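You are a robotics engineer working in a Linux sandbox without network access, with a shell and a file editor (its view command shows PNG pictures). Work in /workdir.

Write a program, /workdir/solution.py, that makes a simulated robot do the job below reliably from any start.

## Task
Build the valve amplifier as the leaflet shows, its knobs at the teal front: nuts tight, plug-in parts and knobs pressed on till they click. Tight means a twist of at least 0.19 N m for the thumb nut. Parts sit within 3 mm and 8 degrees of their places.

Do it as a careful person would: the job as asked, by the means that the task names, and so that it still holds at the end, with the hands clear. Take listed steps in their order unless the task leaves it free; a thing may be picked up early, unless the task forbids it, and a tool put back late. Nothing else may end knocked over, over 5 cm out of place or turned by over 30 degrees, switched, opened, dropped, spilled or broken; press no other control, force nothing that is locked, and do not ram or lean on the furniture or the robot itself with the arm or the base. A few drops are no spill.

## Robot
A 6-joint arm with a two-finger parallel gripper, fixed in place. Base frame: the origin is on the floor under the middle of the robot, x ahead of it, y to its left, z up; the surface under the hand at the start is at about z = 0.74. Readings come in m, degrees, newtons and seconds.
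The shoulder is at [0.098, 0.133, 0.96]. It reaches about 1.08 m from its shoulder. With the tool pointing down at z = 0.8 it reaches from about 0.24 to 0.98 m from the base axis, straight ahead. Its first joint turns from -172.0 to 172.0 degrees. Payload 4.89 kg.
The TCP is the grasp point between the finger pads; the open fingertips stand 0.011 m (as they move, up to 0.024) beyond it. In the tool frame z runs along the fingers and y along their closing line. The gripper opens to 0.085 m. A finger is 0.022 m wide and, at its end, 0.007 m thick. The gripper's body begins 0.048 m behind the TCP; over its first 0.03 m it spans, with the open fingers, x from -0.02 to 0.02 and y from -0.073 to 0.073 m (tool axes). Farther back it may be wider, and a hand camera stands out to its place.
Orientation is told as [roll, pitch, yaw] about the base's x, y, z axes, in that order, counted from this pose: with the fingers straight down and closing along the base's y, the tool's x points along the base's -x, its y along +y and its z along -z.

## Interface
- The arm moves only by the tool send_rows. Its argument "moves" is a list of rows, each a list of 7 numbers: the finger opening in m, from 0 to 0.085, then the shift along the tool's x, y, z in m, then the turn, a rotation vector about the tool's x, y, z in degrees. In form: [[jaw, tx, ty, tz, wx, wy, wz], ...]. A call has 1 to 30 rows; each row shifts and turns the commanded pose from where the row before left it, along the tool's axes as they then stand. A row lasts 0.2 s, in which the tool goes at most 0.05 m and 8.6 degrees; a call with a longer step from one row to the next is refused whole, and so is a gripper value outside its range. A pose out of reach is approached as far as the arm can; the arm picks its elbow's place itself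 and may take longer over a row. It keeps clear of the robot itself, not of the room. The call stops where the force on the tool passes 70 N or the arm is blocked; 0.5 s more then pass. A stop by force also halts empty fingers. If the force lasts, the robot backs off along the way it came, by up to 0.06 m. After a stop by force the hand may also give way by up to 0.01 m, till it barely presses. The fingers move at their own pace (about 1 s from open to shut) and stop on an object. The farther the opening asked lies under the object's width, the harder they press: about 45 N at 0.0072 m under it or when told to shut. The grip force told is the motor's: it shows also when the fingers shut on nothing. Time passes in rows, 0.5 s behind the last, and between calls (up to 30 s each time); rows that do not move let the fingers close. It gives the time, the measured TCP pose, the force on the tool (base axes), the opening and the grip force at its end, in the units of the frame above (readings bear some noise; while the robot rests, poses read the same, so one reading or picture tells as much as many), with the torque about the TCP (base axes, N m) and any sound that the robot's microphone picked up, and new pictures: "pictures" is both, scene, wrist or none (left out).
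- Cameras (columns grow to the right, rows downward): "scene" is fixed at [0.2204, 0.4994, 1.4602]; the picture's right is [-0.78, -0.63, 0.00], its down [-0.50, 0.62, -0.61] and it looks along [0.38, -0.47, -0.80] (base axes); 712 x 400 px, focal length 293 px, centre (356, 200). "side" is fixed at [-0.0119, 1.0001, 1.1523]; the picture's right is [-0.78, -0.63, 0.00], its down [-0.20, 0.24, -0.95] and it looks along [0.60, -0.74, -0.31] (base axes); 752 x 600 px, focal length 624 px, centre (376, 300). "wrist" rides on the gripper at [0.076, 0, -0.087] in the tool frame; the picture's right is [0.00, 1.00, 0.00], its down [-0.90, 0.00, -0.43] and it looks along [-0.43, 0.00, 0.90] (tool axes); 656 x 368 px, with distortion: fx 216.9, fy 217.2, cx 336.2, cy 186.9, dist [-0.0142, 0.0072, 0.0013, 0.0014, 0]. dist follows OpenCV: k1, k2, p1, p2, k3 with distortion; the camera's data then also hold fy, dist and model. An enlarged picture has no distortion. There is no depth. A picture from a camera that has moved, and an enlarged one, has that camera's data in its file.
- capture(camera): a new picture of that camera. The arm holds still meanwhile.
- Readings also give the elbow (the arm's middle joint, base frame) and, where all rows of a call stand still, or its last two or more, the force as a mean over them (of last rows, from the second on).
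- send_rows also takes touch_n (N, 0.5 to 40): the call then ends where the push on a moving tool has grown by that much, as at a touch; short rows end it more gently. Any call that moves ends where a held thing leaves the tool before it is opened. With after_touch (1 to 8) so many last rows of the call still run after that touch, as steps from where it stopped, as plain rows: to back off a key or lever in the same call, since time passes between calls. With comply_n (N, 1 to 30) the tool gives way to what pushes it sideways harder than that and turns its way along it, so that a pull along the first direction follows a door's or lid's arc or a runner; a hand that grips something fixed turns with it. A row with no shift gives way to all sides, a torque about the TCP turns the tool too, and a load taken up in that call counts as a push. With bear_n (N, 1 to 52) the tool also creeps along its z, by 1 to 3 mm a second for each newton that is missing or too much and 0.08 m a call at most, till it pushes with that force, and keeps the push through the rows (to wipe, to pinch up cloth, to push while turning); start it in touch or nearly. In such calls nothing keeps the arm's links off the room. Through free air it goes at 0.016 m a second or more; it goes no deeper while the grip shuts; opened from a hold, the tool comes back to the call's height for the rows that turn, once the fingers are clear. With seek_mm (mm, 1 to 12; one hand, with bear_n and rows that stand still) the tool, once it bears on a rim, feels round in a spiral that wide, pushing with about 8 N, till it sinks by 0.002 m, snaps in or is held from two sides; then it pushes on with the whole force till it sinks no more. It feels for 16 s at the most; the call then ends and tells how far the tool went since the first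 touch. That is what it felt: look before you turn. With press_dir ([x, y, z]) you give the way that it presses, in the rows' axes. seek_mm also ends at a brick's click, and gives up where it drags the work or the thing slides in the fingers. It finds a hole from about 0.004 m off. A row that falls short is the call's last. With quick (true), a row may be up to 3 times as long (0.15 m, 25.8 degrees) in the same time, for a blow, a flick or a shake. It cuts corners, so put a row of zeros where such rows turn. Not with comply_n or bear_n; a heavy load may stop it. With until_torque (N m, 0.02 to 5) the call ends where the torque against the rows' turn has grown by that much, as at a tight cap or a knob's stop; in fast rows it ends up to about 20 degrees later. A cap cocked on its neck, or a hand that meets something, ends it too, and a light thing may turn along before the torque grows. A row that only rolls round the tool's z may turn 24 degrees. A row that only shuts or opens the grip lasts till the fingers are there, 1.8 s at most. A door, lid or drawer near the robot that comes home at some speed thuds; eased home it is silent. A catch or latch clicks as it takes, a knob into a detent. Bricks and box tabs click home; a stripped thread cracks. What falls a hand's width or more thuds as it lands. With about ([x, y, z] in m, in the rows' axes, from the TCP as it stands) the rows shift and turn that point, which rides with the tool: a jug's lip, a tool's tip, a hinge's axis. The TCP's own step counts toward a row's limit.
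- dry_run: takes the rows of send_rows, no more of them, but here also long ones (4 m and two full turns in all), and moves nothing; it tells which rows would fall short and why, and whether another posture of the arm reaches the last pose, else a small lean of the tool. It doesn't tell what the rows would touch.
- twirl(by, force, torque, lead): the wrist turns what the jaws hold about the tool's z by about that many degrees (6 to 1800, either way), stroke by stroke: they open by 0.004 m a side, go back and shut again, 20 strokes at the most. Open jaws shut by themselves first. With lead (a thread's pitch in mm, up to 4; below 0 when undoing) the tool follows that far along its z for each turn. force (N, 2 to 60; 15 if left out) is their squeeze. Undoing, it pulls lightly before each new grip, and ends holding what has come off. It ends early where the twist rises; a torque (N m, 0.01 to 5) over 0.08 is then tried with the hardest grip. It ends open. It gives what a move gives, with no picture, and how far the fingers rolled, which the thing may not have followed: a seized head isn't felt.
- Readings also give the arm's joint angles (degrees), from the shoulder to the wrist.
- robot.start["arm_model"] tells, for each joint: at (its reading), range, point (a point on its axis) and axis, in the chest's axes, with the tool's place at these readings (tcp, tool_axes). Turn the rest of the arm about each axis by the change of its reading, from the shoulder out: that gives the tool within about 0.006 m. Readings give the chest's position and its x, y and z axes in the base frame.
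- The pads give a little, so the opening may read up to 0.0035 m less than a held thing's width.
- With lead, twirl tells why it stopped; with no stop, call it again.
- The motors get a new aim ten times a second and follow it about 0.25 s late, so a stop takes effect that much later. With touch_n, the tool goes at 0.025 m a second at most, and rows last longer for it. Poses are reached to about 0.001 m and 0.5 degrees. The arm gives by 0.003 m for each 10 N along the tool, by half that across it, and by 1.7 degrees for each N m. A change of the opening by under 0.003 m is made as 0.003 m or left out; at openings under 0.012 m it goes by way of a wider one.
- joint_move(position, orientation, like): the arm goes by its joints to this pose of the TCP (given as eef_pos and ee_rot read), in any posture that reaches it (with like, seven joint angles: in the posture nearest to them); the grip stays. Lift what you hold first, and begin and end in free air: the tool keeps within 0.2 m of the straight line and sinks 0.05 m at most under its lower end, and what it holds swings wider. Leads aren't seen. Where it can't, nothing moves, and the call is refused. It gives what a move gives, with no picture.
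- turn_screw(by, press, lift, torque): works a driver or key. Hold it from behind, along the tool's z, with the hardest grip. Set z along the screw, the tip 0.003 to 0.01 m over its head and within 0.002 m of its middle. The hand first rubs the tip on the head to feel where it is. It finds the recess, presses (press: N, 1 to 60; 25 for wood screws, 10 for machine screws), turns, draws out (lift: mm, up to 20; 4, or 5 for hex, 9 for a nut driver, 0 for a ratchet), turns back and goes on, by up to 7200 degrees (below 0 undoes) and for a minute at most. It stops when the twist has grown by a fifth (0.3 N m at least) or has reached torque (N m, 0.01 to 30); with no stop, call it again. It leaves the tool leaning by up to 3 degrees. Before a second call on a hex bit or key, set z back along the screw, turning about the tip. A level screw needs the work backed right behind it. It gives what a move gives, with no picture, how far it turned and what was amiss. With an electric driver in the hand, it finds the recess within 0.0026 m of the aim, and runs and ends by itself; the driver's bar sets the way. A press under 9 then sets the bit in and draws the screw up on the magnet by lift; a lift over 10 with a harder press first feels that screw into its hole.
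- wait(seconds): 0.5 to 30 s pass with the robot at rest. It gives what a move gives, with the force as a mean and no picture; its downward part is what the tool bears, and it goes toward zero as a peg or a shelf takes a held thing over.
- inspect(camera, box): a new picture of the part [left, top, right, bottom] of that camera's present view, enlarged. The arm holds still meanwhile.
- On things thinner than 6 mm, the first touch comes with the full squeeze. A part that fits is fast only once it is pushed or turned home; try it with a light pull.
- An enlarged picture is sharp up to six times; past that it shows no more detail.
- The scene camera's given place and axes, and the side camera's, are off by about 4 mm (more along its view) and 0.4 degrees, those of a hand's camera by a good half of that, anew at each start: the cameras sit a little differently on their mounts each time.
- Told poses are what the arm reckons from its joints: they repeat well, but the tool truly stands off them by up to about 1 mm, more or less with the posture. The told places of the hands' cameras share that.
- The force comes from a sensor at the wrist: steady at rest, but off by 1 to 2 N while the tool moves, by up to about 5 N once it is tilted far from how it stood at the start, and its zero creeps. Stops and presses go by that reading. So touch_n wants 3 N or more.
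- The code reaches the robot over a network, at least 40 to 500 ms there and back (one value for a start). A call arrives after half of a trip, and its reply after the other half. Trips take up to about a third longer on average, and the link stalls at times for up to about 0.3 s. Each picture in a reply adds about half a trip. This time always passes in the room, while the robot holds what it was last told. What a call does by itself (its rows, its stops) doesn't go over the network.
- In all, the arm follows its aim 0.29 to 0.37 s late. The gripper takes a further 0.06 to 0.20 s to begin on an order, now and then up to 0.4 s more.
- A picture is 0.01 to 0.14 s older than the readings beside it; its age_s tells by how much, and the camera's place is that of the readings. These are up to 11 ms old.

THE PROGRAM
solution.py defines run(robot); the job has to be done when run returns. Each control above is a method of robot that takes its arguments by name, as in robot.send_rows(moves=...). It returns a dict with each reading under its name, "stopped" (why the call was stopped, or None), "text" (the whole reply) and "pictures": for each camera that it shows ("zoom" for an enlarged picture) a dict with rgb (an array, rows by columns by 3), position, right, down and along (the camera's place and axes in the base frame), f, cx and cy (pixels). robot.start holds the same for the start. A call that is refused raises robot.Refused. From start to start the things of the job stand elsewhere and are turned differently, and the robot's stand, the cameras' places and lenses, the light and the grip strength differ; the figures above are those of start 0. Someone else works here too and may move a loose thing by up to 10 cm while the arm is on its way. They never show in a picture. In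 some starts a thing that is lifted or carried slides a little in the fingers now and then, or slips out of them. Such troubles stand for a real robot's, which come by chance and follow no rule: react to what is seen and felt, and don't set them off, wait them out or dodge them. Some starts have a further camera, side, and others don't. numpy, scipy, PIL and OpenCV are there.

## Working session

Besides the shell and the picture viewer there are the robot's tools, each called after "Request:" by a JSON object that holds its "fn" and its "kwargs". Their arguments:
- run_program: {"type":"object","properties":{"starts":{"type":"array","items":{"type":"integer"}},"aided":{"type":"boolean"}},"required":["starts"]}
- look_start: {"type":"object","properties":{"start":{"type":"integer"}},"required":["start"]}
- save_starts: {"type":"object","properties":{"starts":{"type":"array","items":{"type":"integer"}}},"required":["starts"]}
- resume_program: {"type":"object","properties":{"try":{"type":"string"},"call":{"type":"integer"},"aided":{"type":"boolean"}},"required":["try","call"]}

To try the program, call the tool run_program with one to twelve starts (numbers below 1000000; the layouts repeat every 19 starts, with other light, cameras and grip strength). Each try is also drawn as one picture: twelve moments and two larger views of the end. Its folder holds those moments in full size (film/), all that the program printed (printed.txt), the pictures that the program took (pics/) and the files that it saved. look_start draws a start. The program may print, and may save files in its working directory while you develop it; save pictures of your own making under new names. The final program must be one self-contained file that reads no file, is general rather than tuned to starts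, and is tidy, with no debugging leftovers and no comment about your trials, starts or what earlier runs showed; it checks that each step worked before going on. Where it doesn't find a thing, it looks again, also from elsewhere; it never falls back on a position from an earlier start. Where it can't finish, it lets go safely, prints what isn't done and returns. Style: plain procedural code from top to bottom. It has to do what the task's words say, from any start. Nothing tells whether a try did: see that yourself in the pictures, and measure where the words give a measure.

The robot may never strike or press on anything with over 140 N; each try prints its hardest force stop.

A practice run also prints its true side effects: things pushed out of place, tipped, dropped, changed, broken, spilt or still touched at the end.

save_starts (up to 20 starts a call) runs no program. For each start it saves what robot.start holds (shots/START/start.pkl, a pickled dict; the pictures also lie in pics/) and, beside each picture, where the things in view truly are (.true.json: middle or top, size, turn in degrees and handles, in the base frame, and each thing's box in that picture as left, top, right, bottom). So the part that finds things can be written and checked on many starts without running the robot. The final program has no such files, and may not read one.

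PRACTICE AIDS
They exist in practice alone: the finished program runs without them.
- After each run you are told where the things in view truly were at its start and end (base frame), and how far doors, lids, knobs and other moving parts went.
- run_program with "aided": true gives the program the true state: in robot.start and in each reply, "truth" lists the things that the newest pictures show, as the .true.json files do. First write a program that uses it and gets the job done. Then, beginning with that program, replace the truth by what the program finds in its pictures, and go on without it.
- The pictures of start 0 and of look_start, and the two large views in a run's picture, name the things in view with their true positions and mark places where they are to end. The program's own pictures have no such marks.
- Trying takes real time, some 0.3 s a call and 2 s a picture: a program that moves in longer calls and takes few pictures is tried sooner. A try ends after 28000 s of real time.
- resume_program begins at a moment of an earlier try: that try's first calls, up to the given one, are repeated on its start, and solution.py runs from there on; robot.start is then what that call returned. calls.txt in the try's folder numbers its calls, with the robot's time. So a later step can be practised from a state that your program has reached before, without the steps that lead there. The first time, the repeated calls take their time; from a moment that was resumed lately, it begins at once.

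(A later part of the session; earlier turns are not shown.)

```bash
cd /workdir; cat dev/p6_find.py
```

```text
# ---------------------------------------------------------------- colours

# Ranges of hue (degrees), saturation and brightness (the table's is 1).
COLOURS = {
    'table': (192, 218, 0.22, 0.5, 0.35, 9), 'tape': (42, 70, 0.13, 0.4, 0.9, 9), 'green': (85, 165, 0.1, 1, 0.1, 9),
    'teal': (155, 194, 0.2, 1, 0.15, 9), 'navy': (208, 240, 0.5, 1, 0.15, 9), 'yellow': (38, 65, 0.4, 1, 0.2, 9),
    'orange': (10, 35, 0.5, 1, 0.3, 9), 'wood': (22, 42, 0.25, 0.6, 0.4, 9), 'red': (330, 370, 0.25, 1, 0.05, 9),
    'dark': (0, 360, 0, 1, 0, 0.42), 'grey': (0, 360, 0, 0.2, 0.2, 9), 'metal': (0, 360, 0, 0.2, 0.42, 9),
    'dull': (0, 360, 0, 0.2, 0.2, 1.15), 'paper': (0, 90, 0, 0.35, 0.7, 9), 'bright': (0, 360, 0, 1, 1.15, 9),
}
# The colours of which a part always shows some, and its further colours.
PAINT = {
    'chassis': ('grey', ''), 'board': ('green', ''), 'plate': ('dark', ''), 'holder': ('wood', 'dull'), 'hem': ('grey', 'tape'),
    'capacitor': ('yellow', 'metal bright'), 'transformer': ('navy paper', 'metal'), 'regulator': ('red', 'dark'),
    'relay': ('orange', ''), 'sleeve': ('metal', 'dark'), 'nut': ('yellow', 'bright dark'), 'knob': ('grey', 'dark'),
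    'valve': ('metal', 'dark'),
}
# A colour that the part must show, and where: this tells its ends or its front and back apart.
MARKS = {kind: (colour, np.array(prisms)) for kind, (colour, prisms) in {
    'chassis': ('teal', [box(0, -63.4, 10.6, 10.6, 180, 0.4), box(0, -64.8, 4, 8, 180, 0.4)]),
    'board': ('navy', [box(x, y, 9.6, 9.6, 12, 12) for x, y in SHAFTS]),
    'plate': ('teal', [box(0, -59, 0, 0, 180, 0.5)]),
    'capacitor': ('dark', [rod(0, 0, 20, 20, 22.2)]),
    'transformer': ('paper metal', [box(0, 0, 28.5, 28.5, 30, 19)]),
    'regulator': ('red', [box(0, 0, 13, 26, 15.9, 29.9), box(0, 0, 20, 29.1, 3, 29.9)]),
}.items()}


def table_colour(rgb):
    """The median of a picture's table-blue pixels, or None if it shows few."""
    red, green, blue = rgb[::3, ::3].reshape(-1, 3).T + 3.0
    table = (blue > 1.28 * red) & (blue < 2.3 * red) & (blue > 1.04 * green) & (green > 1.12 * red)
    return np.median(np.c_[red, green, blue][table], 0) if table.mean() > 0.04 else None


def coloured(view, names):
    """Which pixels have one of the named colours. The table serves as the colour chart."""
    if 'hsv' not in view:
        table = table_colour(view['rgb'])
        S['tint'] = S['tint'] if table is None else table
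        view['hsv'] = cv2.cvtColor(np.float32((view['smooth'] ** 2 - 7) * (0.638, 0.844, 1) / S['tint']), cv2.COLOR_RGB2HSV)
    hue, saturation, value = np.moveaxis(view['hsv'], 2, 0)
    for name in set(names.split()) - set(view):
        h0, h1, s0, s1, v0, v1 = COLOURS[name]
        view[name] = ((hue - h0) % 360 <= h1 - h0) & (saturation >= s0) & (saturation <= s1) & (value >= v0) & (value < v1)
    return np.float32(np.any([view[name] for name in names.split()], 0))


def colours_of(kind, ground):
    """The colours that tell a part from this ground."""
    return ' '.join(name for name in ' '.join(PAINT[kind]).split() if name not in ground.split())


def share_of(names, points, views, others=()):
    """The share of the points that show these colours, where they are in sight."""
    shown = []
    for view in views:
        seen = points[in_sight(view, points, others)]
        shown += list(sample(coloured(view, names), project(view, seen)[0])) if len(seen) else []
    return np.sum(shown) / (len(shown) + 5)


def stripes(T, view):
    """How strongly the place of a valve's pins is striped lengthwise."""
    across = unit(np.cross(T[:3, 2], camera_of(view)[:3, 3] - T[:3, 3]))
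    grid = T[:3, 3] + np.linspace(MM, 8 * MM, 29)[:, None, None] * T[:3, 2] + np.linspace(-7 * MM, 7 * MM, 29)[:, None] * across
    patch = np.log(sample(view['smooth'], project(view, grid)[0]).mean(2))
    return np.abs(np.diff(patch.mean(0))).mean() - np.abs(np.diff(patch.mean(1))).mean()


def mark_seen(kind, T, views):
    """How much of a part's mark shows where this pose puts it. Pins that don't show are likeliest underneath."""
    if kind == 'valve':
        return np.clip(sum(stripes(T, view) / len(views) for view in views) / 0.015 - 1.5, 0, 1) + 0.3 * T[2, 2]
    if kind not in MARKS:
        return 0.0
    colour, prisms = MARKS[kind]
    core = SHAPE[kind] - np.array([0, 0, 0, -1, 1, 1, 1]) * 0.8 * MM
    return share_of(colour, apply(T, edges(prisms, MM)[0]), views, [(core, T)])


def paint_seen(kind, T, views, others=()):
    """How surely a part's main colour shows where this pose puts it, from 0 to 1."""
    points, middle, _ = outline(SOLID[kind][:1].tobytes())
    points = np.vstack([middle + k * (points - middle) for k in (0.4, 0.85)])
    return min(1, 3 * share_of(PAINT[kind][0], apply(T, points), views, others))


# ---------------------------------------------------------------- finding things

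# Maps of the table have cells of this size and reach this far from the middle of the kit.
CELL, SPAN = 2 * MM, 0.6
COMPASS = np.array([(np.cos(angle), np.sin(angle)) for angle in np.arange(12) * np.pi / 6])


def covered(view, others):
    """Which pixels the outlines of these shapes enclose."""
    mask = np.zeros(view['rgb'].shape[:2], np.float32)
    for shape, T in others:
        pixels, depth = project(view, apply(T, outline(shape.tobytes())[0]))
        if (depth > 0.03).any():
            hull = cv2.convexHull(np.int32(pixels[depth > 0.03]))
            cv2.polylines(cv2.fillConvexPoly(mask, hull, 1), [hull], True, 1, 7)
    return mask


def unhidden(view, others=()):
    """Which pixels show neither the hand nor one of the others."""
    rows, columns = view['rgb'].shape[:2]
    if 'open' not in view:
        pixels = np.mgrid[4:columns - 3:8, 4:rows - 3:8].T
        free = in_sight(view, locate(view, pixels, S['table']).reshape(-1, 3), border=0).reshape(pixels.shape[:2])
        view['open'] = cv2.resize(cv2.erode(np.float32(free), None), (columns, rows), interpolation=cv2.INTER_NEAREST)
    return view['open'] * (1 - covered(view, others))


def from_above(views, paints, corner, cells, height, others=()):
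    """Maps of a level plane: for each paint the share of the views that show it there, and last how many see it."""
    maps = np.zeros((len(paints) + 1, cells, cells), np.float32)
    plane = np.array([[0, CELL, corner[0]], [CELL, 0, corner[1]], [0, 0, height], [0, 0, 1]])
    for view in views:
        mask = unhidden(view, others)
        lens = np.array([[view['f'], 0, view['centre'][0]], [0, view['f'], view['centre'][1]], [0, 0, 1]])
        for total, image in zip(maps, [coloured(view, names) * mask for names in paints] + [mask]):
            total += cv2.warpPerspective(image, lens @ (inv(camera_of(view)) @ plane)[:3], (cells, cells),
                                         flags=cv2.WARP_INVERSE_MAP | cv2.INTER_LINEAR)
    return [*(maps[:-1] / np.maximum(maps[-1], 0.5)), maps[-1]]


def resting(kind, turn):
    """A part's pose when it rests on the origin, turned so."""
    T = pose(turn=turn)
    points = apply(T, outline(SOLID[kind].tobytes())[0])
    return at(T, -np.r_[(points.min(0) + points.max(0))[:2] / 2, points[:, 2].min()])


def candidates(kind, turn, views, centre, half, floor, most, others=(), ground='table tape'):
    """Poses in which a part's colours and outline stand out from the ground in the views, each with a score."""
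    rest = resting(kind, turn)
    body = SOLID[kind][:1]
    top = apply(rest, outline(body.tobytes())[0])[:, 2].max()
    level = top / 2 + 2 * MM if kind in ROUND and not abs(rest[2, 2]) > 0.9 else top - 0.5 * MM
    corner, cells = np.asarray(centre[:2]) - half, int(2 * half / CELL)
    own, bare = from_above(views, (colours_of(kind, ground), ground), corner, cells, floor + level, others)[:2]
    reach = int(outline(body.tobytes())[2] / CELL) + 6
    grid = np.mgrid[-reach:reach + 1, -reach:reach + 1].reshape(2, -1).T * CELL
    yaws = [0] if kind in ROUND and abs(rest[2, 2]) > 0.9 else range(0, 180, 5 if reach > 25 else 15)
    mean = lambda image, mask: cv2.filter2D(image, -1, np.float32(mask / mask.sum()), borderType=cv2.BORDER_CONSTANT)
    scores = []
    for yaw in yaws:
        points = apply(inv(yawed((0, 0, 0), yaw) @ rest), np.c_[grid, np.full(len(grid), level)])
        outside = distance(body, points).reshape(2 * reach + 1, -1)
        scores.append(mean(own, outside < 0) + mean(0.5 * (bare - own), (outside > 2 * MM) & (outside < 8 * MM)) - 0.5)
    best = np.max(scores, 0)
    peaks = np.argwhere((best == ndimage.maximum_filter(best, 9)) & (best > 0.2))
    peaks = sorted(peaks, key=lambda p: -best[tuple(p)])[:most]
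    return [(best[i, j], yawed((*(corner + CELL * np.array([i, j])), floor), yaws[np.argmax([s[i, j] for s in scores])]) @ rest)
            for i, j in peaks]


def middle_of(kind, T):
    return apply(T, outline(SOLID[kind].tobytes())[1])


def flips(kind, T):
    """The poses that have about the same outline."""
    rim, middle, _ = outline(SOLID[kind][:1].tobytes())
    turns = ([(0, 0, 180)] if kind in BIG else [(90, 0, 0), (180, 0, 0), (270, 0, 0)] if kind in BLOCKS
             else [] if kind in ('sleeve', 'holder') or kind == 'knob' and abs(T[2, 2]) < 0.5 else [(180, 0, 0)])
    poses = [T @ pose(middle) @ pose(turn=turn) @ pose(-middle) for turn in turns]
    return [T] + [raised(U, 0 if kind in BIG else apply(T, rim)[:, 2].min() - apply(U, rim)[:, 2].min()) for U in poses]


def settle(kind, T, views, reach=4 * MM, others=(), either_way=True, close=False):
    """Fit a resting part to the views. Gives the pose and a score."""
    on_table = lowest(SOLID[kind], T) < 2 * MM and np.abs(T[2, :3]).max() > 0.9995
    level = kind not in ('board', 'plate') and (on_table or close and len(views) == 1)
    slack = (reach / MM, reach / MM, 0, 0, 0, 8) if level else (reach / MM, reach / MM, 4, 3, 3, 5)
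    results = []
    for start in flips(kind, T) if either_way else [T]:
        fits = [fit(SHAPE[kind], start, views, slack, reach, others)]
        if close and kind not in BIG:
            fits.append(fit(SHAPE[kind], slide_onto_edges(SHAPE[kind], start, views, 6 * MM, others), views, slack, MM, others))
        fitted, score = max(fits, key=lambda result: result[1])
        results.append((score + 0.4 * mark_seen(kind, fitted, views), fitted, score))
    return max(results, key=lambda result: result[0])[1:]


def floor_under(point):
    """The height of the table, or of a large part that lies under a point."""
    decks = [(SOLID[thing['kind']][0], thing['T']) for thing in S['things'] if thing['kind'] in BIG]
    tops = [apply(T, (x, y, deck[4]))[2] for deck, T in decks for x, y, _ in [apply(inv(T), point)] if abs(x) < deck[5] and abs(y) < deck[6]]
    return max([S['table']] + [top for top in tops if top < point[2]])


def laid(kind, T):
    """The pose in which a part comes to rest from this one on the level floor under it."""
    centre, up = middle_of(kind, T), T[:3, :3] @ pose(turn=squared_up(T))[2, :3]
    T = pose(centre, unit(np.cross(up, UP) + 1e-9) * np.degrees(np.arccos(min(1, up[2])))) @ pose(-centre) @ T
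    return raised(T, floor_under(centre) - S['table'] - lowest(SOLID[kind], T))


def silhouette(view, paint, point, radius):
    """A picture that is 0.5 on these colours, -0.5 off them and 0 where that can't be seen; small gaps are closed."""
    size = min(radius, 0.025) * view['f'] / project(view, point)[1]
    disc = cv2.getStructuringElement(cv2.MORPH_ELLIPSE, (2 * round(0.1 * size) + 1,) * 2)
    mask = (cv2.morphologyEx(coloured(view, paint), cv2.MORPH_CLOSE, disc) - 0.5) * unhidden(view)
    return cv2.GaussianBlur(np.pad(mask[1:-1, 1:-1], 1), (0, 0), 0.05 * size)


def contrast(mask, pixels, margin):
    """For each group of pixels, how much more the mask holds inside their hull than just outside it."""
    hub = pixels.mean(1, keepdims=True)
    corners = np.take_along_axis(pixels, (pixels @ COMPASS.T).argmax(1)[..., None], 1) - hub
    sides = np.roll(corners, -1, 1) - corners
    rim = np.concatenate([corners + along * sides for along in (0.17, 0.5, 0.83)], 1)
    values = sum(weight * sample(mask, hub + scale * rim) for scale, weight in ((0.5, 0.5), (1 - margin, 1), (1 + margin, -1)))
    return np.average(values, 1, np.tile(np.linalg.norm(sides, axis=2) + 1e-6, 3))


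def outline_poses(kind, point, views, paint, climbers=48, steps=16):
    """Poses at any slant near a point in which a part's outline meets that of the colours, by a random search; the best first."""
    _, middle, radius = outline(SOLID[kind][:1].tobytes())
    body, dice = edges(SOLID[kind][:1], radius / 2)[0] - middle, S['dice']
    masks = [silhouette(view, paint, point, radius) for view in views]
    centres, floor = np.tile(point, (climbers, 1)), S['table'] if kind in BIG else floor_under(point)
    turns = Rotation.from_rotvec(dice.normal(0, (0.2, 0.2, 2) if kind in BIG else 2, (climbers, 3)))
    for size in np.geomspace(0.3, 0.015, 30):
        noise = dice.normal(0, size, (climbers * steps, 6)) * (np.arange(climbers * steps) % steps > 0)[:, None]
        parents = np.repeat(np.arange(climbers), steps)
        centres, turns = centres[parents] + 0.6 * radius * noise[:, :3], Rotation.from_rotvec(noise[:, 3:]) * turns[parents]
        points = centres[:, None] + body @ turns.as_matrix().transpose(0, 2, 1)
        afloat = (points[..., 2].min(1) - floor) / radius
        misfit = np.maximum(-afloat, 0.2 * np.minimum(afloat, 1)) + 0.02 * np.linalg.norm(centres - point, axis=1) / radius
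        misfit -= sum(contrast(mask, project(view, points)[0], size + 0.02) for view, mask in zip(views, masks))
        misfit = misfit.reshape(climbers, steps)
        best = (np.arange(climbers) * steps + misfit.argmin(1))[np.argsort(misfit.min(1))]
        centres, turns = centres[best], turns[best]
    return [unrolled(kind, pose(centre, turn) @ pose(-middle)) for centre, turn in zip(centres, turns.as_rotvec(degrees=True))]


def unrolled(kind, T):
    """The pose of a round part, spun about its axis till its y axis is level."""
    return T @ yawed((0, 0, 0), heading(-T[2])) if kind in ROUND else T


def in_sockets(point):
    """The poses near a point of a valve that has fallen into a free socket: upright, or leaning on the rim of the plate's hole."""
    valves = [(SOLID['valve'], thing['T']) for thing in mounted() if thing['kind'] == 'valve']
    pivots = [S['chassis'] @ pose(np.array([x, y, 50]) * MM) for x, y in SOCKETS]
    tilts = [pose((0, 0, -17 * MM))] + [yawed((0, 0, 0), yaw) @ pose(turn=(0, 16, 0)) @ pose((0, 0, -13.5 * MM))
                                        for yaw in range(0, 360, 15)]
    return [pivot @ tilt for pivot in pivots for tilt in tilts
            if np.linalg.norm((pivot[:3, 3] - point)[:2]) < 0.04 and not overlaps('valve', pivot, valves)]


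def settle_askew(kind, T, views, others=()):
    """Fit a part that may lie at any slant near this pose: first to its colours, then to the edges."""
    poses = outline_poses(kind, middle_of(kind, T), views, colours_of(kind, PAINT[top_deck()['kind']][0]))[:24:3]
    fits = [settle(kind, start, views, 6 * MM if kind in BIG else 3 * MM, others) for start in poses + [laid(kind, U) for U in [T] + poses[:4]]]
    fits += [settle(kind, start, views, 1.5 * MM, others, False) for start in in_sockets(middle_of(kind, T)) if kind == 'valve']
    T, score = max(fits, key=lambda result: result[1] + 0.05 * (np.abs(result[0][2, :3]).max() > 0.999))
    return unrolled(kind, T), score


def showing(views, point, most=3):
    """The views that show a point best."""
    good = [view for view in views if in_sight(view, point[None], border=20)[0]]
    return sorted(good, key=lambda view: np.linalg.norm(camera_of(view)[:3, 3] - point) / view['f'])[:most]


def overlaps(kind, T, others):
    points = np.vstack([middle_of(kind, T), (apply(T, outline(SOLID[kind][:1].tobytes())[0][::7]) + middle_of(kind, T)) / 2])
    return any(distance(shape, apply(inv(U), points)).min() < 0 for shape, U in others)


def missing(kind):
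    return COUNT[kind] - sum(thing['kind'] == kind for thing in S['things'])


def doubted(kind, T):
    """How often a part of this kind was looked for in vain in this pose."""
    return sum(old['kind'] == kind and np.abs(np.abs(old['T'][2, :3]) - np.abs(T[2, :3])).max() < 0.3
               and np.linalg.norm(middle_of(kind, old['T']) - middle_of(kind, T)) < 10 * MM for old in S['refuted'])


def merit_of(kind, T, views, score):
    """A score, less for a pose in which the part's colour is wanting or in which it was looked for in vain."""
    return score - 0.4 * (1 - paint_seen(kind, T, views, standing() if kind not in BIG else ())) - 0.15 * doubted(kind, T)


def likely_poses(kind, turns, views, centre, half, floor, others):
    """Where the views may show a part of this kind: merits and poses."""
    found = []
    for turn in turns:
        for match, T in candidates(kind, turn, views, centre, half, S['table'] + floor, COUNT[kind] + 6, others):
            near = showing(views, middle_of(kind, T))
            if near and not overlaps(kind, T, others) and (kind not in BLOCKS + ROUND or read_map('workplace', middle_of(kind, T))):
                T, score = settle(kind, T, near, 6 * MM if kind in BIG else 4 * MM, either_way=kind in (*MARKS, 'relay', 'valve'))
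                found.append((merit_of(kind, T, near, score + 0.6 * match) - 0.3 * np.linalg.norm((T[:3, 3] - centre)[:2]), kind, T))
    return sorted(found, key=lambda item: -item[0])


def mark_changes(kind, view, earlier):
    """Give a view the colour 'fresh': a part's colours where an earlier picture from the same place showed something else."""
    rows, columns = view['rgb'].shape[:2]
    before = sample(earlier['smooth'], project(earlier, locate(view, np.mgrid[:columns, :rows].T, S['table'] + 0.03))[0])
    before *= np.median(view['smooth'] / before, (0, 1))
    change = np.maximum(view['smooth'] - cv2.dilate(before, None), cv2.erode(before, None) - view['smooth'])
    homes = covered(view, [(SOLID[kind], old['T']) for old in earlier['stock'] if old['kind'] == kind])
    moved = [thing for thing in S['things'] if not any(
        old['kind'] == thing['kind'] != kind and np.linalg.norm((old['T'] - thing['T'])[:3, 3]) < 8 * MM for old in earlier['stock'])]
    view['open'] = unhidden(view, [(prism[None], thing['T']) for thing in moved for prism in SOLID[thing['kind']]])
    view['fresh'] = ((change.max(2) > 0.5) | (homes > 0)) & (coloured(view, ' '.join(PAINT[kind])) * view['open'] > 0)
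    view['main'] = view['fresh'] & (coloured(view, PAINT[kind][0]) > 0)
    return view


def spots(kind, views):
    """Where the views agree that a part's colours have turned up: merits and points, the best first."""
    levels, blur = S['table'] + np.arange(8, 105, 6) * MM, SOLID[kind][0, 5:].min() / 2 / CELL
    votes = []
    for level in levels:
        fresh, main, count = from_above(views, ('fresh', 'main'), S['corner'], len(S['bare']), level)
        votes.append(cv2.GaussianBlur((fresh + main) / 2 * count / (count + 0.5), (0, 0), blur) - 0.5 * (level - S['table']))
    best, found = np.max(votes, 0) * S['workplace'], []
    for i, j in np.argwhere((best == ndimage.maximum_filter(best, 15)) & (best > 0.08)):
        point = np.r_[S['corner'] + CELL * np.array([i, j]), levels[np.argmax([vote[i, j] for vote in votes])]]
        misses = sum(old['kind'] == kind and np.linalg.norm(middle_of(kind, old['T']) - point) < 0.015 for old in S['refuted'])
        found.append((best[i, j] * 0.7 ** misses, point))
    return sorted(found, key=lambda item: -item[0])


def search(kinds, views, centre, half, attitudes=3):
    """Look in the views for the missing parts of these kinds and add the likeliest to the things."""
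    found, taken = [], [(SOLID[thing['kind']], thing['T']) for thing in S['things'] if thing['kind'] == 'valve']
    for kind in filter(missing, kinds):
        floor = 12 * MM if kind in ('board', 'plate') else 0
        others = [(SOLID[thing['kind']], thing['T']) for thing in S['things'] if thing['kind'] in BIG] if kind in BIG else standing()
        found += likely_poses(kind, ATTITUDES[kind][:attitudes], views, centre, half, floor, others)
        found += poses_in_holder(views) if kind == 'valve' else []
    for merit, kind, T in sorted(found, key=lambda item: -item[0]):
        if missing(kind) > 0 and merit > 0.7 and not overlaps(kind, T, taken):
            taken.append((SOLID[kind], T))
            S['things'].append({'kind': kind, 'T': T, 'seat': None, 'known': attitudes == 1 and kind in ('sleeve', 'nut', 'knob', 'valve')})
            log('found', kind, merit, T)


def holes():
    """The poses of valves in their holder."""
    return [thing['T'] @ pose((x * MM, 0, 5 * MM)) for thing in S['things'] if thing['kind'] == 'holder' for x in (-27, 27)]


def poses_in_holder(views):
    """Where the views may show a valve in its holder: merits and poses."""
    found = [(fit(SHAPE['valve'], T, showing(views, T[:3, 3]), (1, 1, 0, 0, 0, 0), 2 * MM, standing())[1], T) for T in holes()]
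    return [(merit_of('valve', T, views, score + (0.5 if mounted() else 1)), 'valve', T) for score, T in found]


def settle_in_holder(T, views):
    """Fit a valve that stands in the holder by way of the holder, which shows better than glass. Else gives None."""
    for k, hole in enumerate(holes()):
        if np.linalg.norm((T - hole)[:3, 3]) < 6 * MM and T[2, 2] > 0.995:
            holder = next(thing for thing in S['things'] if thing['kind'] == 'holder')
            holder['T'] = settle('holder', holder['T'], views, others=standing(holder))[0]
            return fit(SHAPE['valve'], holes()[k], views, (0.5, 0.5, 0, 0, 0, 0), MM, [(SOLID['holder'], holder['T'])])
    return None


def find_leaflet(views, centre):
    """The leaflet as an obstacle. It leans away from the parts and is found by its lower edge."""
    fits = []
    sheet = np.c_[np.mgrid[-0.2:0.2:0.02, 0.01:0.2:0.02].reshape(2, -1).T, np.zeros(200)]
    for match, T in candidates('hem', UPRIGHT, views, centre, SPAN, S['table'], 30, ground='table'):
        T = yawed(T[:3, 3], heading(T[:3, 0]) + (180 if apply(inv(T), centre)[1] > 0 else 0)) @ pose((0, -9 * MM, 0), (60, 0, 0))
        paper, table, ink = (share_of(names, apply(T, sheet), views) for names in ('grey tape', 'table', 'green'))
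        if paper - 3 * table > 0.3 and ink > 0.02:
            T, score = fit(SHAPE['leaflet'], T, showing(views, T[:3, 3], 4), (15, 15, 0, 0, 0, 2), 12 * MM)
            fits.append((match + score + paper - 3 * table - 2 * np.linalg.norm(T[:3, 3] - centre), T))
    return [(SOLID['leaflet'], T) for _, T in sorted(fits, key=lambda item: -item[0])[:1]]


def map_table(views, centre):
    """Note where the table is bare, and where it ends or lies under large things that are not of the kit."""
    corner, cells = centre[:2] - SPAN, int(2 * SPAN / CELL)
    bare, seen = from_above(views, ['table'], corner, cells, S['table'])
    share, count = from_above(views, ['table'], corner, cells, S['table'], standing())
    wide = ndimage.distance_transform_edt((share < 0.2) & ((count > 0.5) | (seen < 0.5))) * CELL > 30 * MM
    S['corner'], S['bare'] = corner, ndimage.distance_transform_edt(bare > 0.3) * CELL
    S['workplace'] = ndimage.distance_transform_edt(~wide) * CELL > 33 * MM


def read_map(name, points):
    return ndimage.map_coordinates(S[name], ((np.atleast_2d(points)[:, :2] - S['corner']) / CELL).T, order=0)


def find_clutter(views):
    """What else than the kit stands on the table, as obstacles."""
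    share, count = from_above(views, ['table tape'], S['corner'], len(S['bare']), S['table'] + 8 * MM, standing())
    blobs, clutter = ndimage.label(ndimage.binary_opening((share < 0.2) & (count > 0.5), iterations=2))[0], []
    for label, (rows, columns) in enumerate(ndimage.find_objects(blobs), 1):
        blob = blobs[rows, columns] == label
        if 120 * MM ** 2 < blob.sum() * CELL ** 2 < 0.012:
            height = 20 if ndimage.distance_transform_edt(np.pad(blob, 1)).max() * CELL < 14 * MM else 70
            strips = [box(2 * row + 2, run.start + run.stop - 1, 0, height, 6, 2 * (run.stop - run.start))
                      for row in range(0, len(blob), 3) for run, in ndimage.find_objects(ndimage.label(blob[row:row + 3].any(0))[0])]
            clutter.append((np.array(strips), pose((*(S['corner'] + CELL * np.array([rows.start, columns.start])), S['table']))))
    return clutter
```

```bash
cd /workdir; cat dev/p7_job.py | head -300
```

```text
# ---------------------------------------------------------------- taking stock

def mounted():
    """The chassis and all that is on it."""
    return [thing for thing in S['things'] if thing['seat'] is not None]


def top_deck():
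    """The uppermost of chassis, board and plate in the assembly."""
    return max((thing for thing in mounted() if thing['kind'] in BIG), key=lambda thing: thing['seat'][2, 3])


def on_assembly(thing):
    place = apply(inv(S['chassis']), middle_of(thing['kind'], thing['T'])) if mounted() else np.ones(3)
    return np.all(np.abs(place[:2]) < SOLID['chassis'][0, 5:])


def place_assembly(deck, T):
    """Take the deck's pose as the whole assembly's."""
    S['chassis'] = T @ inv(deck['seat'])
    for thing in mounted():
        thing['T'] = S['chassis'] @ thing['seat']


def locate_kit():
    """The middle of the kit, from the fixed camera and wide pictures of the hand's camera."""
    start, outward = S['robot'].start, heading(S['tool'][:3, 3] - S['shoulder'])
    views = [make_view(start['pictures']['scene'], False)]
    for turn in (0, -35, 35):
        place = apply(yawed((*S['shoulder'][:2], S['table']), outward + turn), (0.62, 0, 0.41))
        if way := sweep(S['aim'], hand_pose(place, outward + turn, 15)):
            views.append(make_view(move(way, pictures='wrist')['pictures']['wrist'], True))
        options = [candidates(kind, UPRIGHT, views, place, 1.0, S['table'] + 12 * MM, 4) for kind in BIG]
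        groups = []
        for group in itertools.product(*options):
            places = np.array([T[:3, 3] for _, T in group])
            gaps = [np.linalg.norm(a - b) for a, b in itertools.combinations(places, 2)]
            if min(gaps) > 0.1 and max(gaps) < 0.7:
                groups.append((sum(match for match, _ in group), places.mean(0)))
        merit, centre = max(groups, key=lambda group: group[0], default=(0, place))
        if merit > 1.25:
            break
    log('kit', merit, centre)
    return np.r_[centre[:2], S['table']]


def take_tiles(places):
    """Pictures from high above, one for each bearing and radius."""
    views = []
    for bearing, radius in places:
        lean, ahead = (20, 0.2) if radius > 0.85 else (0, 0.06)
        eye = apply(yawed((*S['shoulder'][:2], S['table']), bearing), (radius - ahead, 0, 0.41))
        T = hand_pose((0, 0, 0), bearing, lean)
        way = route(S['aim'], at(T, eye - (T @ S['mount'])[:3, 3]))
        if way:
            move(way, OPEN)
            views.append(shoot(np.tile(S['lens']['rgb'].shape[1::-1], 2) * (0.26, 0.055, 0.76, 0.555)))
    return views


def look_all_over():
    """Pictures from high above of the whole workplace, each time from other places."""
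    bearing, shift = heading(S['centre'] - S['shoulder']), (0, 0.35, -0.35)[S['surveys'] % 3]
    rings = ((0.38, 1), (0.58, 1.5), (0.78, 1.5), (0.98, 1))
    S['surveys'] += 1
    return take_tiles([(bearing + np.degrees((step + shift) * 0.3 / radius), radius)
                       for k, (radius, span) in enumerate(rings) for step in np.arange(-span, span + 0.1)[::(-1) ** k]])


def survey():
    """Look over the whole workplace and note anew where everything is."""
    if not mounted():
        S['centre'] = locate_kit()
    centre, views = S['centre'], look_all_over()
    S['things'], S['lost'], S['clutter'] = mounted(), {}, []
    if mounted():
        find_assembly(views, 0.3)
    search([*BIG, 'holder'], views, centre, SPAN)
    big = [thing for thing in S['things'] if thing['kind'] in BIG]
    if not mounted() and big:
        centre = S['centre'] = np.r_[np.mean([thing['T'][:2, 3] for thing in big], 0), S['table']]
        for thing in big:
            slack = (5, 5, 0, 0, 0, 3) if thing['kind'] == 'chassis' else (5, 5, 4, 3, 3, 3)
            thing['T'] = fit(SHAPE[thing['kind']], thing['T'], showing(views, thing['T'][:3, 3], 6), slack, calibrate=True)[0]
        S['rests'] = [(SOLID['rest'], yawed((*thing['T'][:2, 3], S['table']), heading(thing['T'][:3, 0])))
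                      for thing in big if thing['T'][2, 3] > S['table'] + 6 * MM]
    map_table(views, centre)
    S['clutter'] = find_leaflet(views, centre)
    search(COUNT, views, centre, SPAN, 3 if mounted() else 1)
    search(COUNT, views, centre, SPAN)
    S['clutter'] += find_clutter(views)
    S['tiles'] = S['tiles'] or [view | {'stock': [dict(thing) for thing in S['things']]} for view in views]


def find_assembly(views, half):
    deck = top_deck()
    floor = lowest(SOLID[deck['kind']], deck['T'])
    found = likely_poses(deck['kind'], [UPRIGHT], views, deck['T'][:3, 3], half, floor, [])
    log('assembly', [item[0] for item in found[:3]])
    if found and found[0][0] > 0.65:
        T = found[0][2]
        place_assembly(deck, yawed((*T[:2, 3], deck['T'][2, 3]), heading(T[:3, 0])))


def look_around(point):
    """Pictures from high above of what lies within some 0.2 m of a point."""
    bearing, radius = heading(point - S['shoulder']), np.linalg.norm((point - S['shoulder'])[:2])
    return take_tiles([(bearing + np.degrees(side / radius), np.clip(radius + out, 0.36, 1.0))
                       for side, out in ((-0.1, -0.08), (0.1, -0.08), (0.1, 0.08), (-0.1, 0.08))])


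def study_assembly():
    """Measure the assembly from all sides; this also tells where the camera truly sits on the hand."""
    deck = top_deck()
    kind = deck['kind']
    views = views_of(deck, ((-150, -10), (-80, 10), (0, -20), (0, 15), (80, 10), (150, -10)), 0.21)
    T = settle(kind, deck['T'], views, 5 * MM, standing(deck), kind == 'chassis')[0]
    before = S['twist'], S['certainty']
    for reach in (3 * MM, 1.5 * MM):
        S['certainty'] = np.linalg.inv(np.linalg.inv(before[1]) + np.diag(np.repeat([0.5, 0.1], 3) ** 2))
        T, score = fit(SHAPE[kind], T, views, (5, 5, 3, 0.3, 0.3, 3), reach, standing(deck), calibrate=True)
    log('study', kind, score, T, S['twist'], [mark_seen(kind, F, views) for F in flips(kind, T)])
    if score < 0.5:
        S['twist'], S['certainty'] = before
        find_assembly(look_around(T[:3, 3]), 0.25)
        raise Trouble('the assembly is not where it was')
    place_assembly(deck, yawed(T[:3, 3], heading(T[:3, 0])))
    S['table'], S['studied'] = S['chassis'][2, 3], kind


def find_again(kind):
    """Look for a part that has gone: by what has changed since earlier pictures, the nearest first, or else by its colours."""
    point = S['lost'].pop(kind)
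    tiles = sorted(S['tiles'], key=lambda view: np.linalg.norm(locate(view, np.array(view['rgb'].shape[1::-1]) / 2, S['table']) - point))
    views, found = [], []
    for batch in (S['sights'] + tiles[:5], tiles[5:]):
        for earlier in batch:
            travel(earlier['tool'], OPEN)
            views.append(mark_changes(kind, shoot(earlier['frame']), earlier))
            snap_pair(views[-1], earlier)
        if kind == 'valve' and any(np.linalg.norm((hole[:3, 3] - point)[:2]) < 0.03 for hole in holes()):
            S['things'] = [thing for thing in S['things'] if thing['kind'] != 'holder']
        search(['holder'], views, point, 0.3)
        found = spots(kind, views)
        log('spots', kind, [(merit, place * 1000) for merit, place in found[:3]])
        snap_case('spots', views, {'kind': kind, 'point': point})
        if found and found[0][0] > 0.25:
            break
    if found and S['doubt'] % 4 < 3:
        place = found[0][1]
        T = outline_poses(kind, place, showing(views, place, 6), 'fresh')[0]
        S['things'].append({'kind': kind, 'T': T, 'seat': None, 'known': False})
        log('found', kind, found[0][0], T)
    else:
        search([kind], views, S['centre'], SPAN)


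def loose(kind):
    """The parts of this kind that are still to be used, the best to begin with first; they are looked for if none is known."""
    known = lambda: [thing for thing in S['things'] if thing['kind'] == kind and thing['seat'] is None]
    if kind in S['lost']:
        find_again(kind)
    if not known():
        survey()
    if not known():
        S['lost'][kind] = S['centre']
        raise Trouble(f'no {kind} is to be seen')
    return sorted(known(), key=lambda thing: (not on_assembly(thing), not upright(thing['T']),
                                              np.linalg.norm(thing['T'][:3, 3] - S['tool'][:3, 3])))


# ---------------------------------------------------------------- telling which way round a part is

def confirm(thing, views, either_way=False):
    """Correct a loose part's pose from close views; it is trouble if the part isn't there."""
    kind, T, others = thing['kind'], thing['T'], standing(thing)
    snap_case('confirm', views, thing)
    T, score = kind == 'valve' and settle_in_holder(T, views) or settle(kind, T, views, 4 * MM, others, either_way, close=True)
    if score < 0.72 and len(views) > 1 and paint_seen(kind, T, views, others) > 0.4:
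        U, better = settle_askew(kind, T, views, others)
        log('askew', score, better, U)
        T, score = (U, better) if better > score + 0.03 else (T, score)
    paint = paint_seen(kind, T, views, others)
    log('confirm', kind, score, paint, (middle_of(kind, T) - middle_of(kind, thing['T'])) / MM, T[:3, 2])
    snap(kind, views[0], [(SHAPE[kind], T)], others)
    if score < 0.45 or (score < 0.7 and paint < 0.4):
        forget(thing)
        raise Trouble(f'the {kind} is not where it was')
    thing['T'] = T


def ink(kind, T, view):
    """The share of a part's top face that is print, and whether its heavier line, the first, lies towards the back."""
    _, _, _, _, top, a, b = SOLID[kind][0]
    x, y = np.meshgrid(np.linspace(-0.72 * a, 0.72 * a, 70), np.linspace(-0.6 * b, 0.6 * b, 70))
    face = sample(view['smooth'], project(view, apply(T, np.stack([x, y, top + 0 * x], -1)))[0])[..., :2].mean(2)
    paper = cv2.GaussianBlur(cv2.morphologyEx(face, cv2.MORPH_CLOSE, np.ones((15, 15))), (0, 0), 3)
    dark = np.clip((1 - face / paper - 0.04) / 0.08, 0, 1) + 1e-9
    snap_face(face)
    log('ink', dark.mean(), np.average((y - np.average(y, weights=dark)) ** 3, weights=dark) * 1e9, np.average(y, weights=dark) / MM)
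    return dark.mean(), np.average((y - np.average(y, weights=dark)) ** 3, weights=dark) < 0


def find_printed_face(thing):
    """The relay's pose with its printed face as the top; where no print shows, the likeliest face that can't be seen."""
    point, unseen = middle_of('relay', thing['T']), []
    options = flips('relay', thing['T'])
    easiest = lambda T: -2 * T[2, 2] - T[:3, 2] @ unit(S['shoulder'] - point)
    for T in sorted(options[::2], key=easiest) + sorted(options[1::2], key=easiest):
        poses = [viewpoint(point, heading(-T[:3, 2]) + off, lean, height, slant) for off in (0, -25, 25) for height in (0.15, 0.19)
                 for lean, slant in ((0, 45), (-15, 50), (20, 20), (45, 0))]
        if T[2, 2] > 0.7:
            view = views_of(thing, [(0, 0)], 0.17)[0]
        elif T[2, 2] > -0.7 and go_to_see(point, poses, standing(thing)):
            view = look_at(thing, 5 * MM)
        else:
            unseen.append(T)
            continue
        T, score = settle('relay', T, [view], 2 * MM, standing(thing), either_way=False)
        log('relay face', score)
        snap('relayface', view, [(SHAPE['relay'], T)])
        if score > 0.4 and ink('relay', T, view)[0] > 0.03:
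            return T
    if not unseen:
        forget(thing)
        raise Trouble('no print shows on the relay')
    return unseen[0]


def identify(thing):
    """Look closely at a part to tell its top and its front."""
    kind = thing['kind']
    plain = kind in ('capacitor', *BLOCKS) and S['doubt'] == 0
    views = views_of(thing, [(0, 0)] if plain else AROUND, 0.22 if kind in BIG else 0.17)
    confirm(thing, views, either_way=True)
    if kind == 'relay' and not (upright(thing['T']) and ink(kind, thing['T'], views[0])[0] > 0.03):
        thing['T'] = find_printed_face(thing)
        views = views_of(thing, [(0, 0)], 0.17) if upright(thing['T']) else views
    if kind in ('relay', 'transformer') and upright(thing['T']):
        thing['T'] = thing['T'] @ yawed((0, 0, 0), 0 if ink(kind, thing['T'], views[0])[1] else 180)
    thing['known'] = True


# ---------------------------------------------------------------- handling

def seen_in_hand(start, slack, swings=(0,)):
    """The held part's pose in the tool frame as the camera sees it, its score, and the score of the pose started from."""
    thing = S['held']
    shape, thing['T'] = SHAPE[thing['kind']], S['tool'] @ start
    view = look_at(thing, 8 * MM)
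    pads = yawed(apply(view['tool'], (0, 0, 0.012)), heading(view['tool'][:3, 1]) - 90)
    fits = [fit(shape, pads @ pose(turn=(0, swing, 0)) @ inv(pads) @ view['tool'] @ start, [view], slack, pivot=pads) for swing in swings]
    T, score = fits[np.argmax([score - 0.005 * abs(swing) for (_, score), swing in zip(fits, swings)])]
    snap('hand', view, [(shape, T)])
    return inv(view['tool']) @ T, score, fit(shape, view['tool'] @ start, [view], np.zeros(6), 0)[1]


def check_grip():
    """See whether the part has slid in the fingers, and allow for it."""
    kind = S['held']['kind']
    leaning = S['tool'][2, 2] > -0.98
    slack = (3, 1, 3, 2, 4, 2) if kind in BIG else (1.5 if leaning else 0.5, 0.3, 4, 0.3, 3, 0.3)
    seen, score, unmoved = seen_in_hand(S['seen'], slack, (0, -5, 5, -10, 10))
    log('grip', kind, score, unmoved, (middle_of(kind, seen) - middle_of(kind, S['seen'])) / MM, turn_of(seen @ inv(S['seen'])))
    if score > 0.45 and (kind in BIG or score > unmoved + 0.15):
        S['grip'] = seen if kind in BIG else seen @ inv(S['seen']) @ S['grip']
        S['seen'] = seen
    S['held']['T'] = S['tool'] @ S['grip']


def pick(thing, G, width):
    """Grip a part as planned. Gives False if it lay elsewhere than the plan took it to."""
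    kind, planned = thing['kind'], thing['T']
    travel(drawn_back(planned, G, 0.06), OPEN)
    confirm(thing, [look_at(thing)])
    grasp, opening = thing['T'] @ G, width + spare()[0]
    if np.linalg.norm((grasp - planned @ G)[:3, 3]) > 6 * MM or room(grasp, opening, standing(thing)) < spare()[1] - 1.5 * MM:
        return False
    ready = drawn_back(thing['T'], G, 0.04)
    move(between(S['aim'], ready) + [ready] * 3, opening)
    if move(between(S['aim'], grasp), touch_n=6)['stopped'] and S['tool'][2, 3] > grasp[2, 3] + 2 * MM:
        forget(thing)
        raise Trouble(f'the fingers met something on the way to the {kind}')
    reply = send([S['aim']], 0)
    log('shut', kind, reply['width'] / MM, width / MM, reply['grip_force'], reply['contact_force'])
    if not width - 4 * MM < reply['width'] < width + 2.5 * MM:
        send([S['aim']], opening)
        forget(thing)
        raise Trouble(f'the fingers did not close on the {kind}')
    miss = inv(grasp) @ S['tool']
    S['held'], S['width'], S['grip'] = thing, reply['width'], inv(G @ pose(miss[:3, 3] * (1, 0, 1), turn_of(miss) * (0, 1, 0)))
    S['picked'] = thing['T'], S['grip']
    S['seen'], score, _ = seen_in_hand(S['grip'], (3, 1.5, 3, 1.5, 3, 1.5))
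    log('held', score, (middle_of(kind, S['seen']) - middle_of(kind, S['grip'])) / MM, turn_of(S['seen'] @ inv(S['grip'])))
    return True


def drag(thing):
```

```bash
cd /workdir; cat dev/p7_job.py | sed -n 300,560p
```

```text
def drag(thing):
    """Press on a part that is hemmed in, with the fingers shut, and draw it to where there is more room."""
    S['cramped'] = False
    choice = plan_drag(thing)
    if choice:
        hand, shift = choice
        log('drag', thing['kind'], hand, shift)
        travel(raised(hand, 0.04), 0)
        if move(between(S['aim'], raised(hand, -8 * MM), 2 * MM), touch_n=4)['stopped']:
            move([raised(S['aim'], -1.5 * MM)])
            log('pressing', inv(hand) @ S['tool'], S['reply']['contact_force'])
            move(between(S['aim'], shift @ S['aim'], 2 * MM), touch_n=10)
            log('dragged', inv(hand) @ S['tool'], S['reply']['contact_force'])
        lift(0.05)
    forget(thing)


def lift(height):
    """Rise; a small part that stands is drawn along its own axis, for it may stand in a hole."""
    T = S['tool'] @ S['grip'] if S['held'] and S['held']['kind'] not in BIG else np.eye(4)
    move(between(S['aim'], at(S['aim'], S['aim'][:3, 3] + height * (T[:3, 2] if upright(T) else UP)), 0.01))


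def height_above(goal):
    return (middle_of(S['held']['kind'], S['tool'] @ S['grip']) - middle_of(S['held']['kind'], goal))[2]


def lower(goal, force=5):
    """Lower the held part straight down till it touches. Gives its height above the goal."""
    move(between(S['aim'], raised(S['aim'], -max(0, height_above(goal)) - 8 * MM), 2 * MM), touch_n=force)
    log('lower', height_above(goal) / MM, S['reply']['contact_force'], S['reply']['stopped'] is not None)
    return height_above(goal)


def press(goal, force, **options):
    """Push the held part down with a force. Gives its height above the goal."""
    move([S['aim']] * 5, bear_n=force, press_dir=(-S['aim'][2, :3]).tolist(), **options)
    log('press', force, options, inv(goal) @ S['tool'] @ S['grip'], S['reply']['contact_force'], S['clicked'], S['reply']['stopped'])
    return height_above(goal)


def release(by):
    """Open the fingers and rise."""
    thing, S['held'] = S['held'], None
    thing['T'] = S['tool'] @ S['grip']
    send([S['aim']], S['width'] + by)
    move(between(S['aim'], raised(S['aim'], 0.06), 0.02))


def set_down(goal):
    """Put the held part on the table."""
    thing = S['held']
    travel(raised(goal, 0.018) @ inv(S['grip']))
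    if lower(goal, 4) > 9 * MM:
        S['clutter'].append((SOLID[thing['kind']], goal))
        raise Trouble('the place on the table is taken')
    release(16 * MM)
    thing['T'], thing['known'] = at(goal, (*thing['T'][:2, 3], goal[2, 3])), False


def park():
    """Put the held part down the way up that it was found: where it came from, or else on the bare table."""
    thing, (origin, S['grip']) = S['held'], S['picked']
    goals = [goal for goal, _ in sorted(free_poses(thing, squared_up(origin), S['tool'][:3, 3]), key=lambda item: item[1])]
    awkward = thing['kind'] == 'valve' or gap(SOLID[thing['kind']], origin, [(SOLID[t['kind']], t['T']) for t in mounted()]) < 5 * MM
    for goal in goals + [origin] if awkward or S['doubt'] > 2 else [origin]:
        hand = goal @ inv(S['grip'])
        if goal is origin or room(hand, S['width'] + 16 * MM, standing(thing)) > MM and solve_arm(raised(hand, 0.09)):
            return set_down(goal)


def check_assembly(seat, hover):
    """With a part in the hand, see where the assembly now is; a large part is held aside for that."""
    deck, thing = top_deck(), S['held']
    if thing['kind'] in BIG:
        points = apply(deck['T'], outline(SOLID[deck['kind']].tobytes())[0][::4])
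        options = [raised(hover @ pose((x, y, 0)), z) for x in (0, -0.06, 0.06) for y in (-0.17, -0.12, 0.12, 0.17) for z in (0.03, 0.08)]
        options = [T for T in options if room(T, S['width'], standing(thing)) > 0.01 and gap(SOLID[thing['kind']], T @ S['grip'], standing(thing)) > 0.01]
        lens = dict(S['lens'], centre=np.array([S['lens']['cx'], S['lens']['cy']]), on_hand=True, opening=S['width'])
        sight = lambda T: in_sight(dict(lens, told=T @ S['mount'], tool=T), points, [(SOLID[thing['kind']], T @ S['grip'])]).mean()
        hover = max(options, key=sight, default=hover)
    travel(hover)
    thing['T'] = S['tool'] @ S['grip']
    view = look_at(deck)
    T, score = fit(SHAPE[deck['kind']], deck['T'], [view], (3, 3, 0, 0, 0, 2), others=standing(deck))
    shift = np.linalg.norm((T @ inv(deck['seat']) @ seat - S['chassis'] @ seat)[:3, 3])
    log('deck', score, inv(deck['T']) @ T)
    snap('deck', view, [(SHAPE[deck['kind']], T)], standing(deck))
    if score < 0.5 or shift > 3 * MM:
        S['studied'] = None
        raise Trouble('the assembly has moved')
    if thing['kind'] not in BIG:
        place_assembly(deck, T)


def tighten(nut, goal):
    """Start a nut on its thread with one long turn, then run it down. The hand is set right after every few strokes."""
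    wrist = S['reply']['joint angles'][-1]
    turned = lambda angle: S['aim'] @ S['grip'] @ yawed((0, 0, 0), -angle) @ inv(S['grip'])
    hand = at(turned(-wrist), (*(S['aim'] @ S['grip'])[:2, 3], (goal @ inv(S['grip']))[2, 3] + 1.5 * MM))
    move([turned(angle) for angle in np.arange(0, max(1, 165 - wrist), 8)], bear_n=4)
    log('started', height_above(goal) / MM, S['reply']['contact_force'], S['reply']['stopped'])
    S['held'], stop, tight = None, None, False
    for _ in range(12):
        send([S['aim']], S['width'] + 9 * MM)
        move(between(S['aim'], hand, 2 * MM), touch_n=8)
        if 'torque' in str(stop):
            view = look(middle_of('nut', goal), 0.025)
            T, score = fit(SHAPE['nut'], goal, [view], (0.3, 0.3, 5, 1, 1, 0))
            log('nut', score, inv(goal) @ T)
            snap('nut', view, [(SHAPE['nut'], T)])
            tight = score > 0.45 and T[2, 3] < goal[2, 3] + 2 * MM
        if tight:
            break
        reply = note(S['robot'].twirl(by=450, force=15, torque=NUT_TORQUE, lead=0.9))
        S['aim'], S['jaw'], stop = S['tool'], reply['width'], reply['stopped']
        log('twirl', reply.get('fingers rolled'), stop, inv(hand) @ S['tool'], reply['width'] / MM)
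        if reply['width'] < S['width']:
            break
    send([S['aim']], S['width'] + 9 * MM)
    move(between(S['aim'], raised(S['aim'], 0.06), 0.02))
    if not tight:
        nut['T'] = goal
        forget(nut)
        raise Trouble('the nut did not run down tight')


def push_home(kind, goal):
    """Lower the held part and work it down for as long as it gets deeper. Gives True once it is home."""
    entry, before, S['clicked'] = FITS[kind][1] * MM, np.inf, False
    for _ in range(4):
        height = lower(goal)
        if kind in CLICKING and not S['clicked']:
            height = press(goal, 10)
        if height < entry or S['clicked'] or height > before - 0.7 * MM:
            break
        before = height
        press(goal, 10, seek_mm=4)
    for force in (36, 45) if kind in CLICKING and height < entry else ():
        if not S['clicked']:
            press(goal, force)
    return S['clicked'] if kind in CLICKING else height < entry


def on_seat(kind, goal):
    """Whether the held part stands on its seat already."""
    T = inv(goal) @ S['tool'] @ S['grip']
    return np.hypot(*T[:2, 3]) < 3 * MM and T[2, 2] > 0.99 and (kind in ROUND or T[0, 0] > 0.99)


def insert(thing, seat):
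    """Bring the held part over its seat and put it home."""
    kind, hover, goal = thing['kind'], FITS[thing['kind']][0] * MM, S['chassis'] @ seat
    if kind == 'nut' and (arm := solve_arm(goal @ inv(S['grip']))):
        seat = seat @ yawed((0, 0, 0), arm[0][5] + 160)
    home = on_seat(kind, goal) and push_home(kind, goal)
    for _ in range(2):
        if not home:
            lift(0.04)
            check_assembly(seat, raised(S['chassis'] @ seat, hover) @ inv(S['grip']))
            goal = S['chassis'] @ seat
            travel(raised(goal, hover) @ inv(S['grip']))
            check_grip()
            move(between(S['aim'], raised(goal, hover - 5 * MM) @ inv(S['grip'])))
            home = push_home(kind, goal)
    if not home:
        raise Trouble(f'the {kind} does not go home')
    if kind in CLICKING:
        move([S['aim']] * 3, bear_n=2)
    if kind == 'nut':
        tighten(thing, goal)
    else:
        release(12 * MM if kind in BIG else 6 * MM)
    thing['seat'], thing['T'] = seat, S['chassis'] @ seat


# ---------------------------------------------------------------- the job

def advance(kind):
    """Do the next thing that brings a part of this kind to its seat. Gives True once it is there."""
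    if not mounted():
        chassis = loose('chassis')[0]
        chassis['seat'], S['chassis'] = np.eye(4), chassis['T']
    if S['studied'] is None or S['studied'] == 'chassis' != top_deck()['kind']:
        study_assembly()
    S['sights'] = S['sights'] or views_of(top_deck(), AROUND, 0.24, 30 * MM)
    things = loose(kind)
    things = things[:1] if on_assembly(things[0]) else things
    for S['cramped'], thing in itertools.product((False, True), things):
        if not thing['known']:
            identify(thing)
        if choice := next_move(thing, S['chassis'] @ S['seat']):
            break
    else:
        drag(things[0])
        raise Trouble(f'the {kind} could not be gripped where it lay')
    G, width, goal, direct = choice
    log('plan', kind, direct, G, goal)
    if not pick(thing, G, width):
        return False
    if direct:
        insert(thing, inv(S['chassis']) @ goal)
    else:
        lift(0.04)
        set_down(goal)
    return direct


def back_off():
    """Get the hand clear and empty after trouble."""
    lift(np.clip(0.13 - lowest(hand_shape(OPEN), S['aim']), 0, 0.07))
    if S['held']:
        park()


def install(kind, seat):
    """Do one step of the leaflet, starting anew after trouble. Gives True once it is done."""
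    S['seat'], S['doubt'], S['sights'], troubled = seat, 0, [], False
    for _ in range(24):
        try:
            if troubled:
                back_off()
            troubled = False
            if advance(kind):
                return True
        except Exception as trouble:
            print(f'{kind}: {trouble}')
            log('trouble', trouble)
            S['doubt'], troubled = S['doubt'] + 1, True
            if S['doubt'] > 11:
                break
    return False


def withdraw():
    """Put down whatever is still in the hand and take the hand clear."""
    if S['held']:
        drop = lowest(SOLID[S['held']['kind']], S['tool'] @ S['grip'])
        send(between(S['aim'], raised(S['aim'], -drop - 5 * MM), 0.01), touch_n=5)
        send([S['aim']], S['width'] + 16 * MM)
    send(between(S['aim'], raised(S['aim'], 0.1)))


def run(robot):
    S.clear()
    S.update(robot=robot, things=[], clutter=[], rests=[], lost={}, refuted=[], held=None, jaw=OPEN, table=0.74, centre=None,
             tint=np.array([85.0, 115.0, 140.0]), twist=np.eye(4), certainty=np.diag(np.array([1.5, 1.5, 4, 0.4, 0.4, 0.4]) ** -2.0),
             looks=1, surveys=0, tiles=[], studied=None, dice=np.random.default_rng(0))
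    learn_arm(robot.start)
    note(robot.start)
    steps = list(STEPS)
    while steps and install(steps[0][0], pose(np.array(steps[0][1:]) * MM)):
        log('DONE', steps[0][0])
        steps.pop(0)
    withdraw()
    print('Not done: ' + ', '.join(step[0] for step in steps) if steps else 'The amplifier is built.')
```

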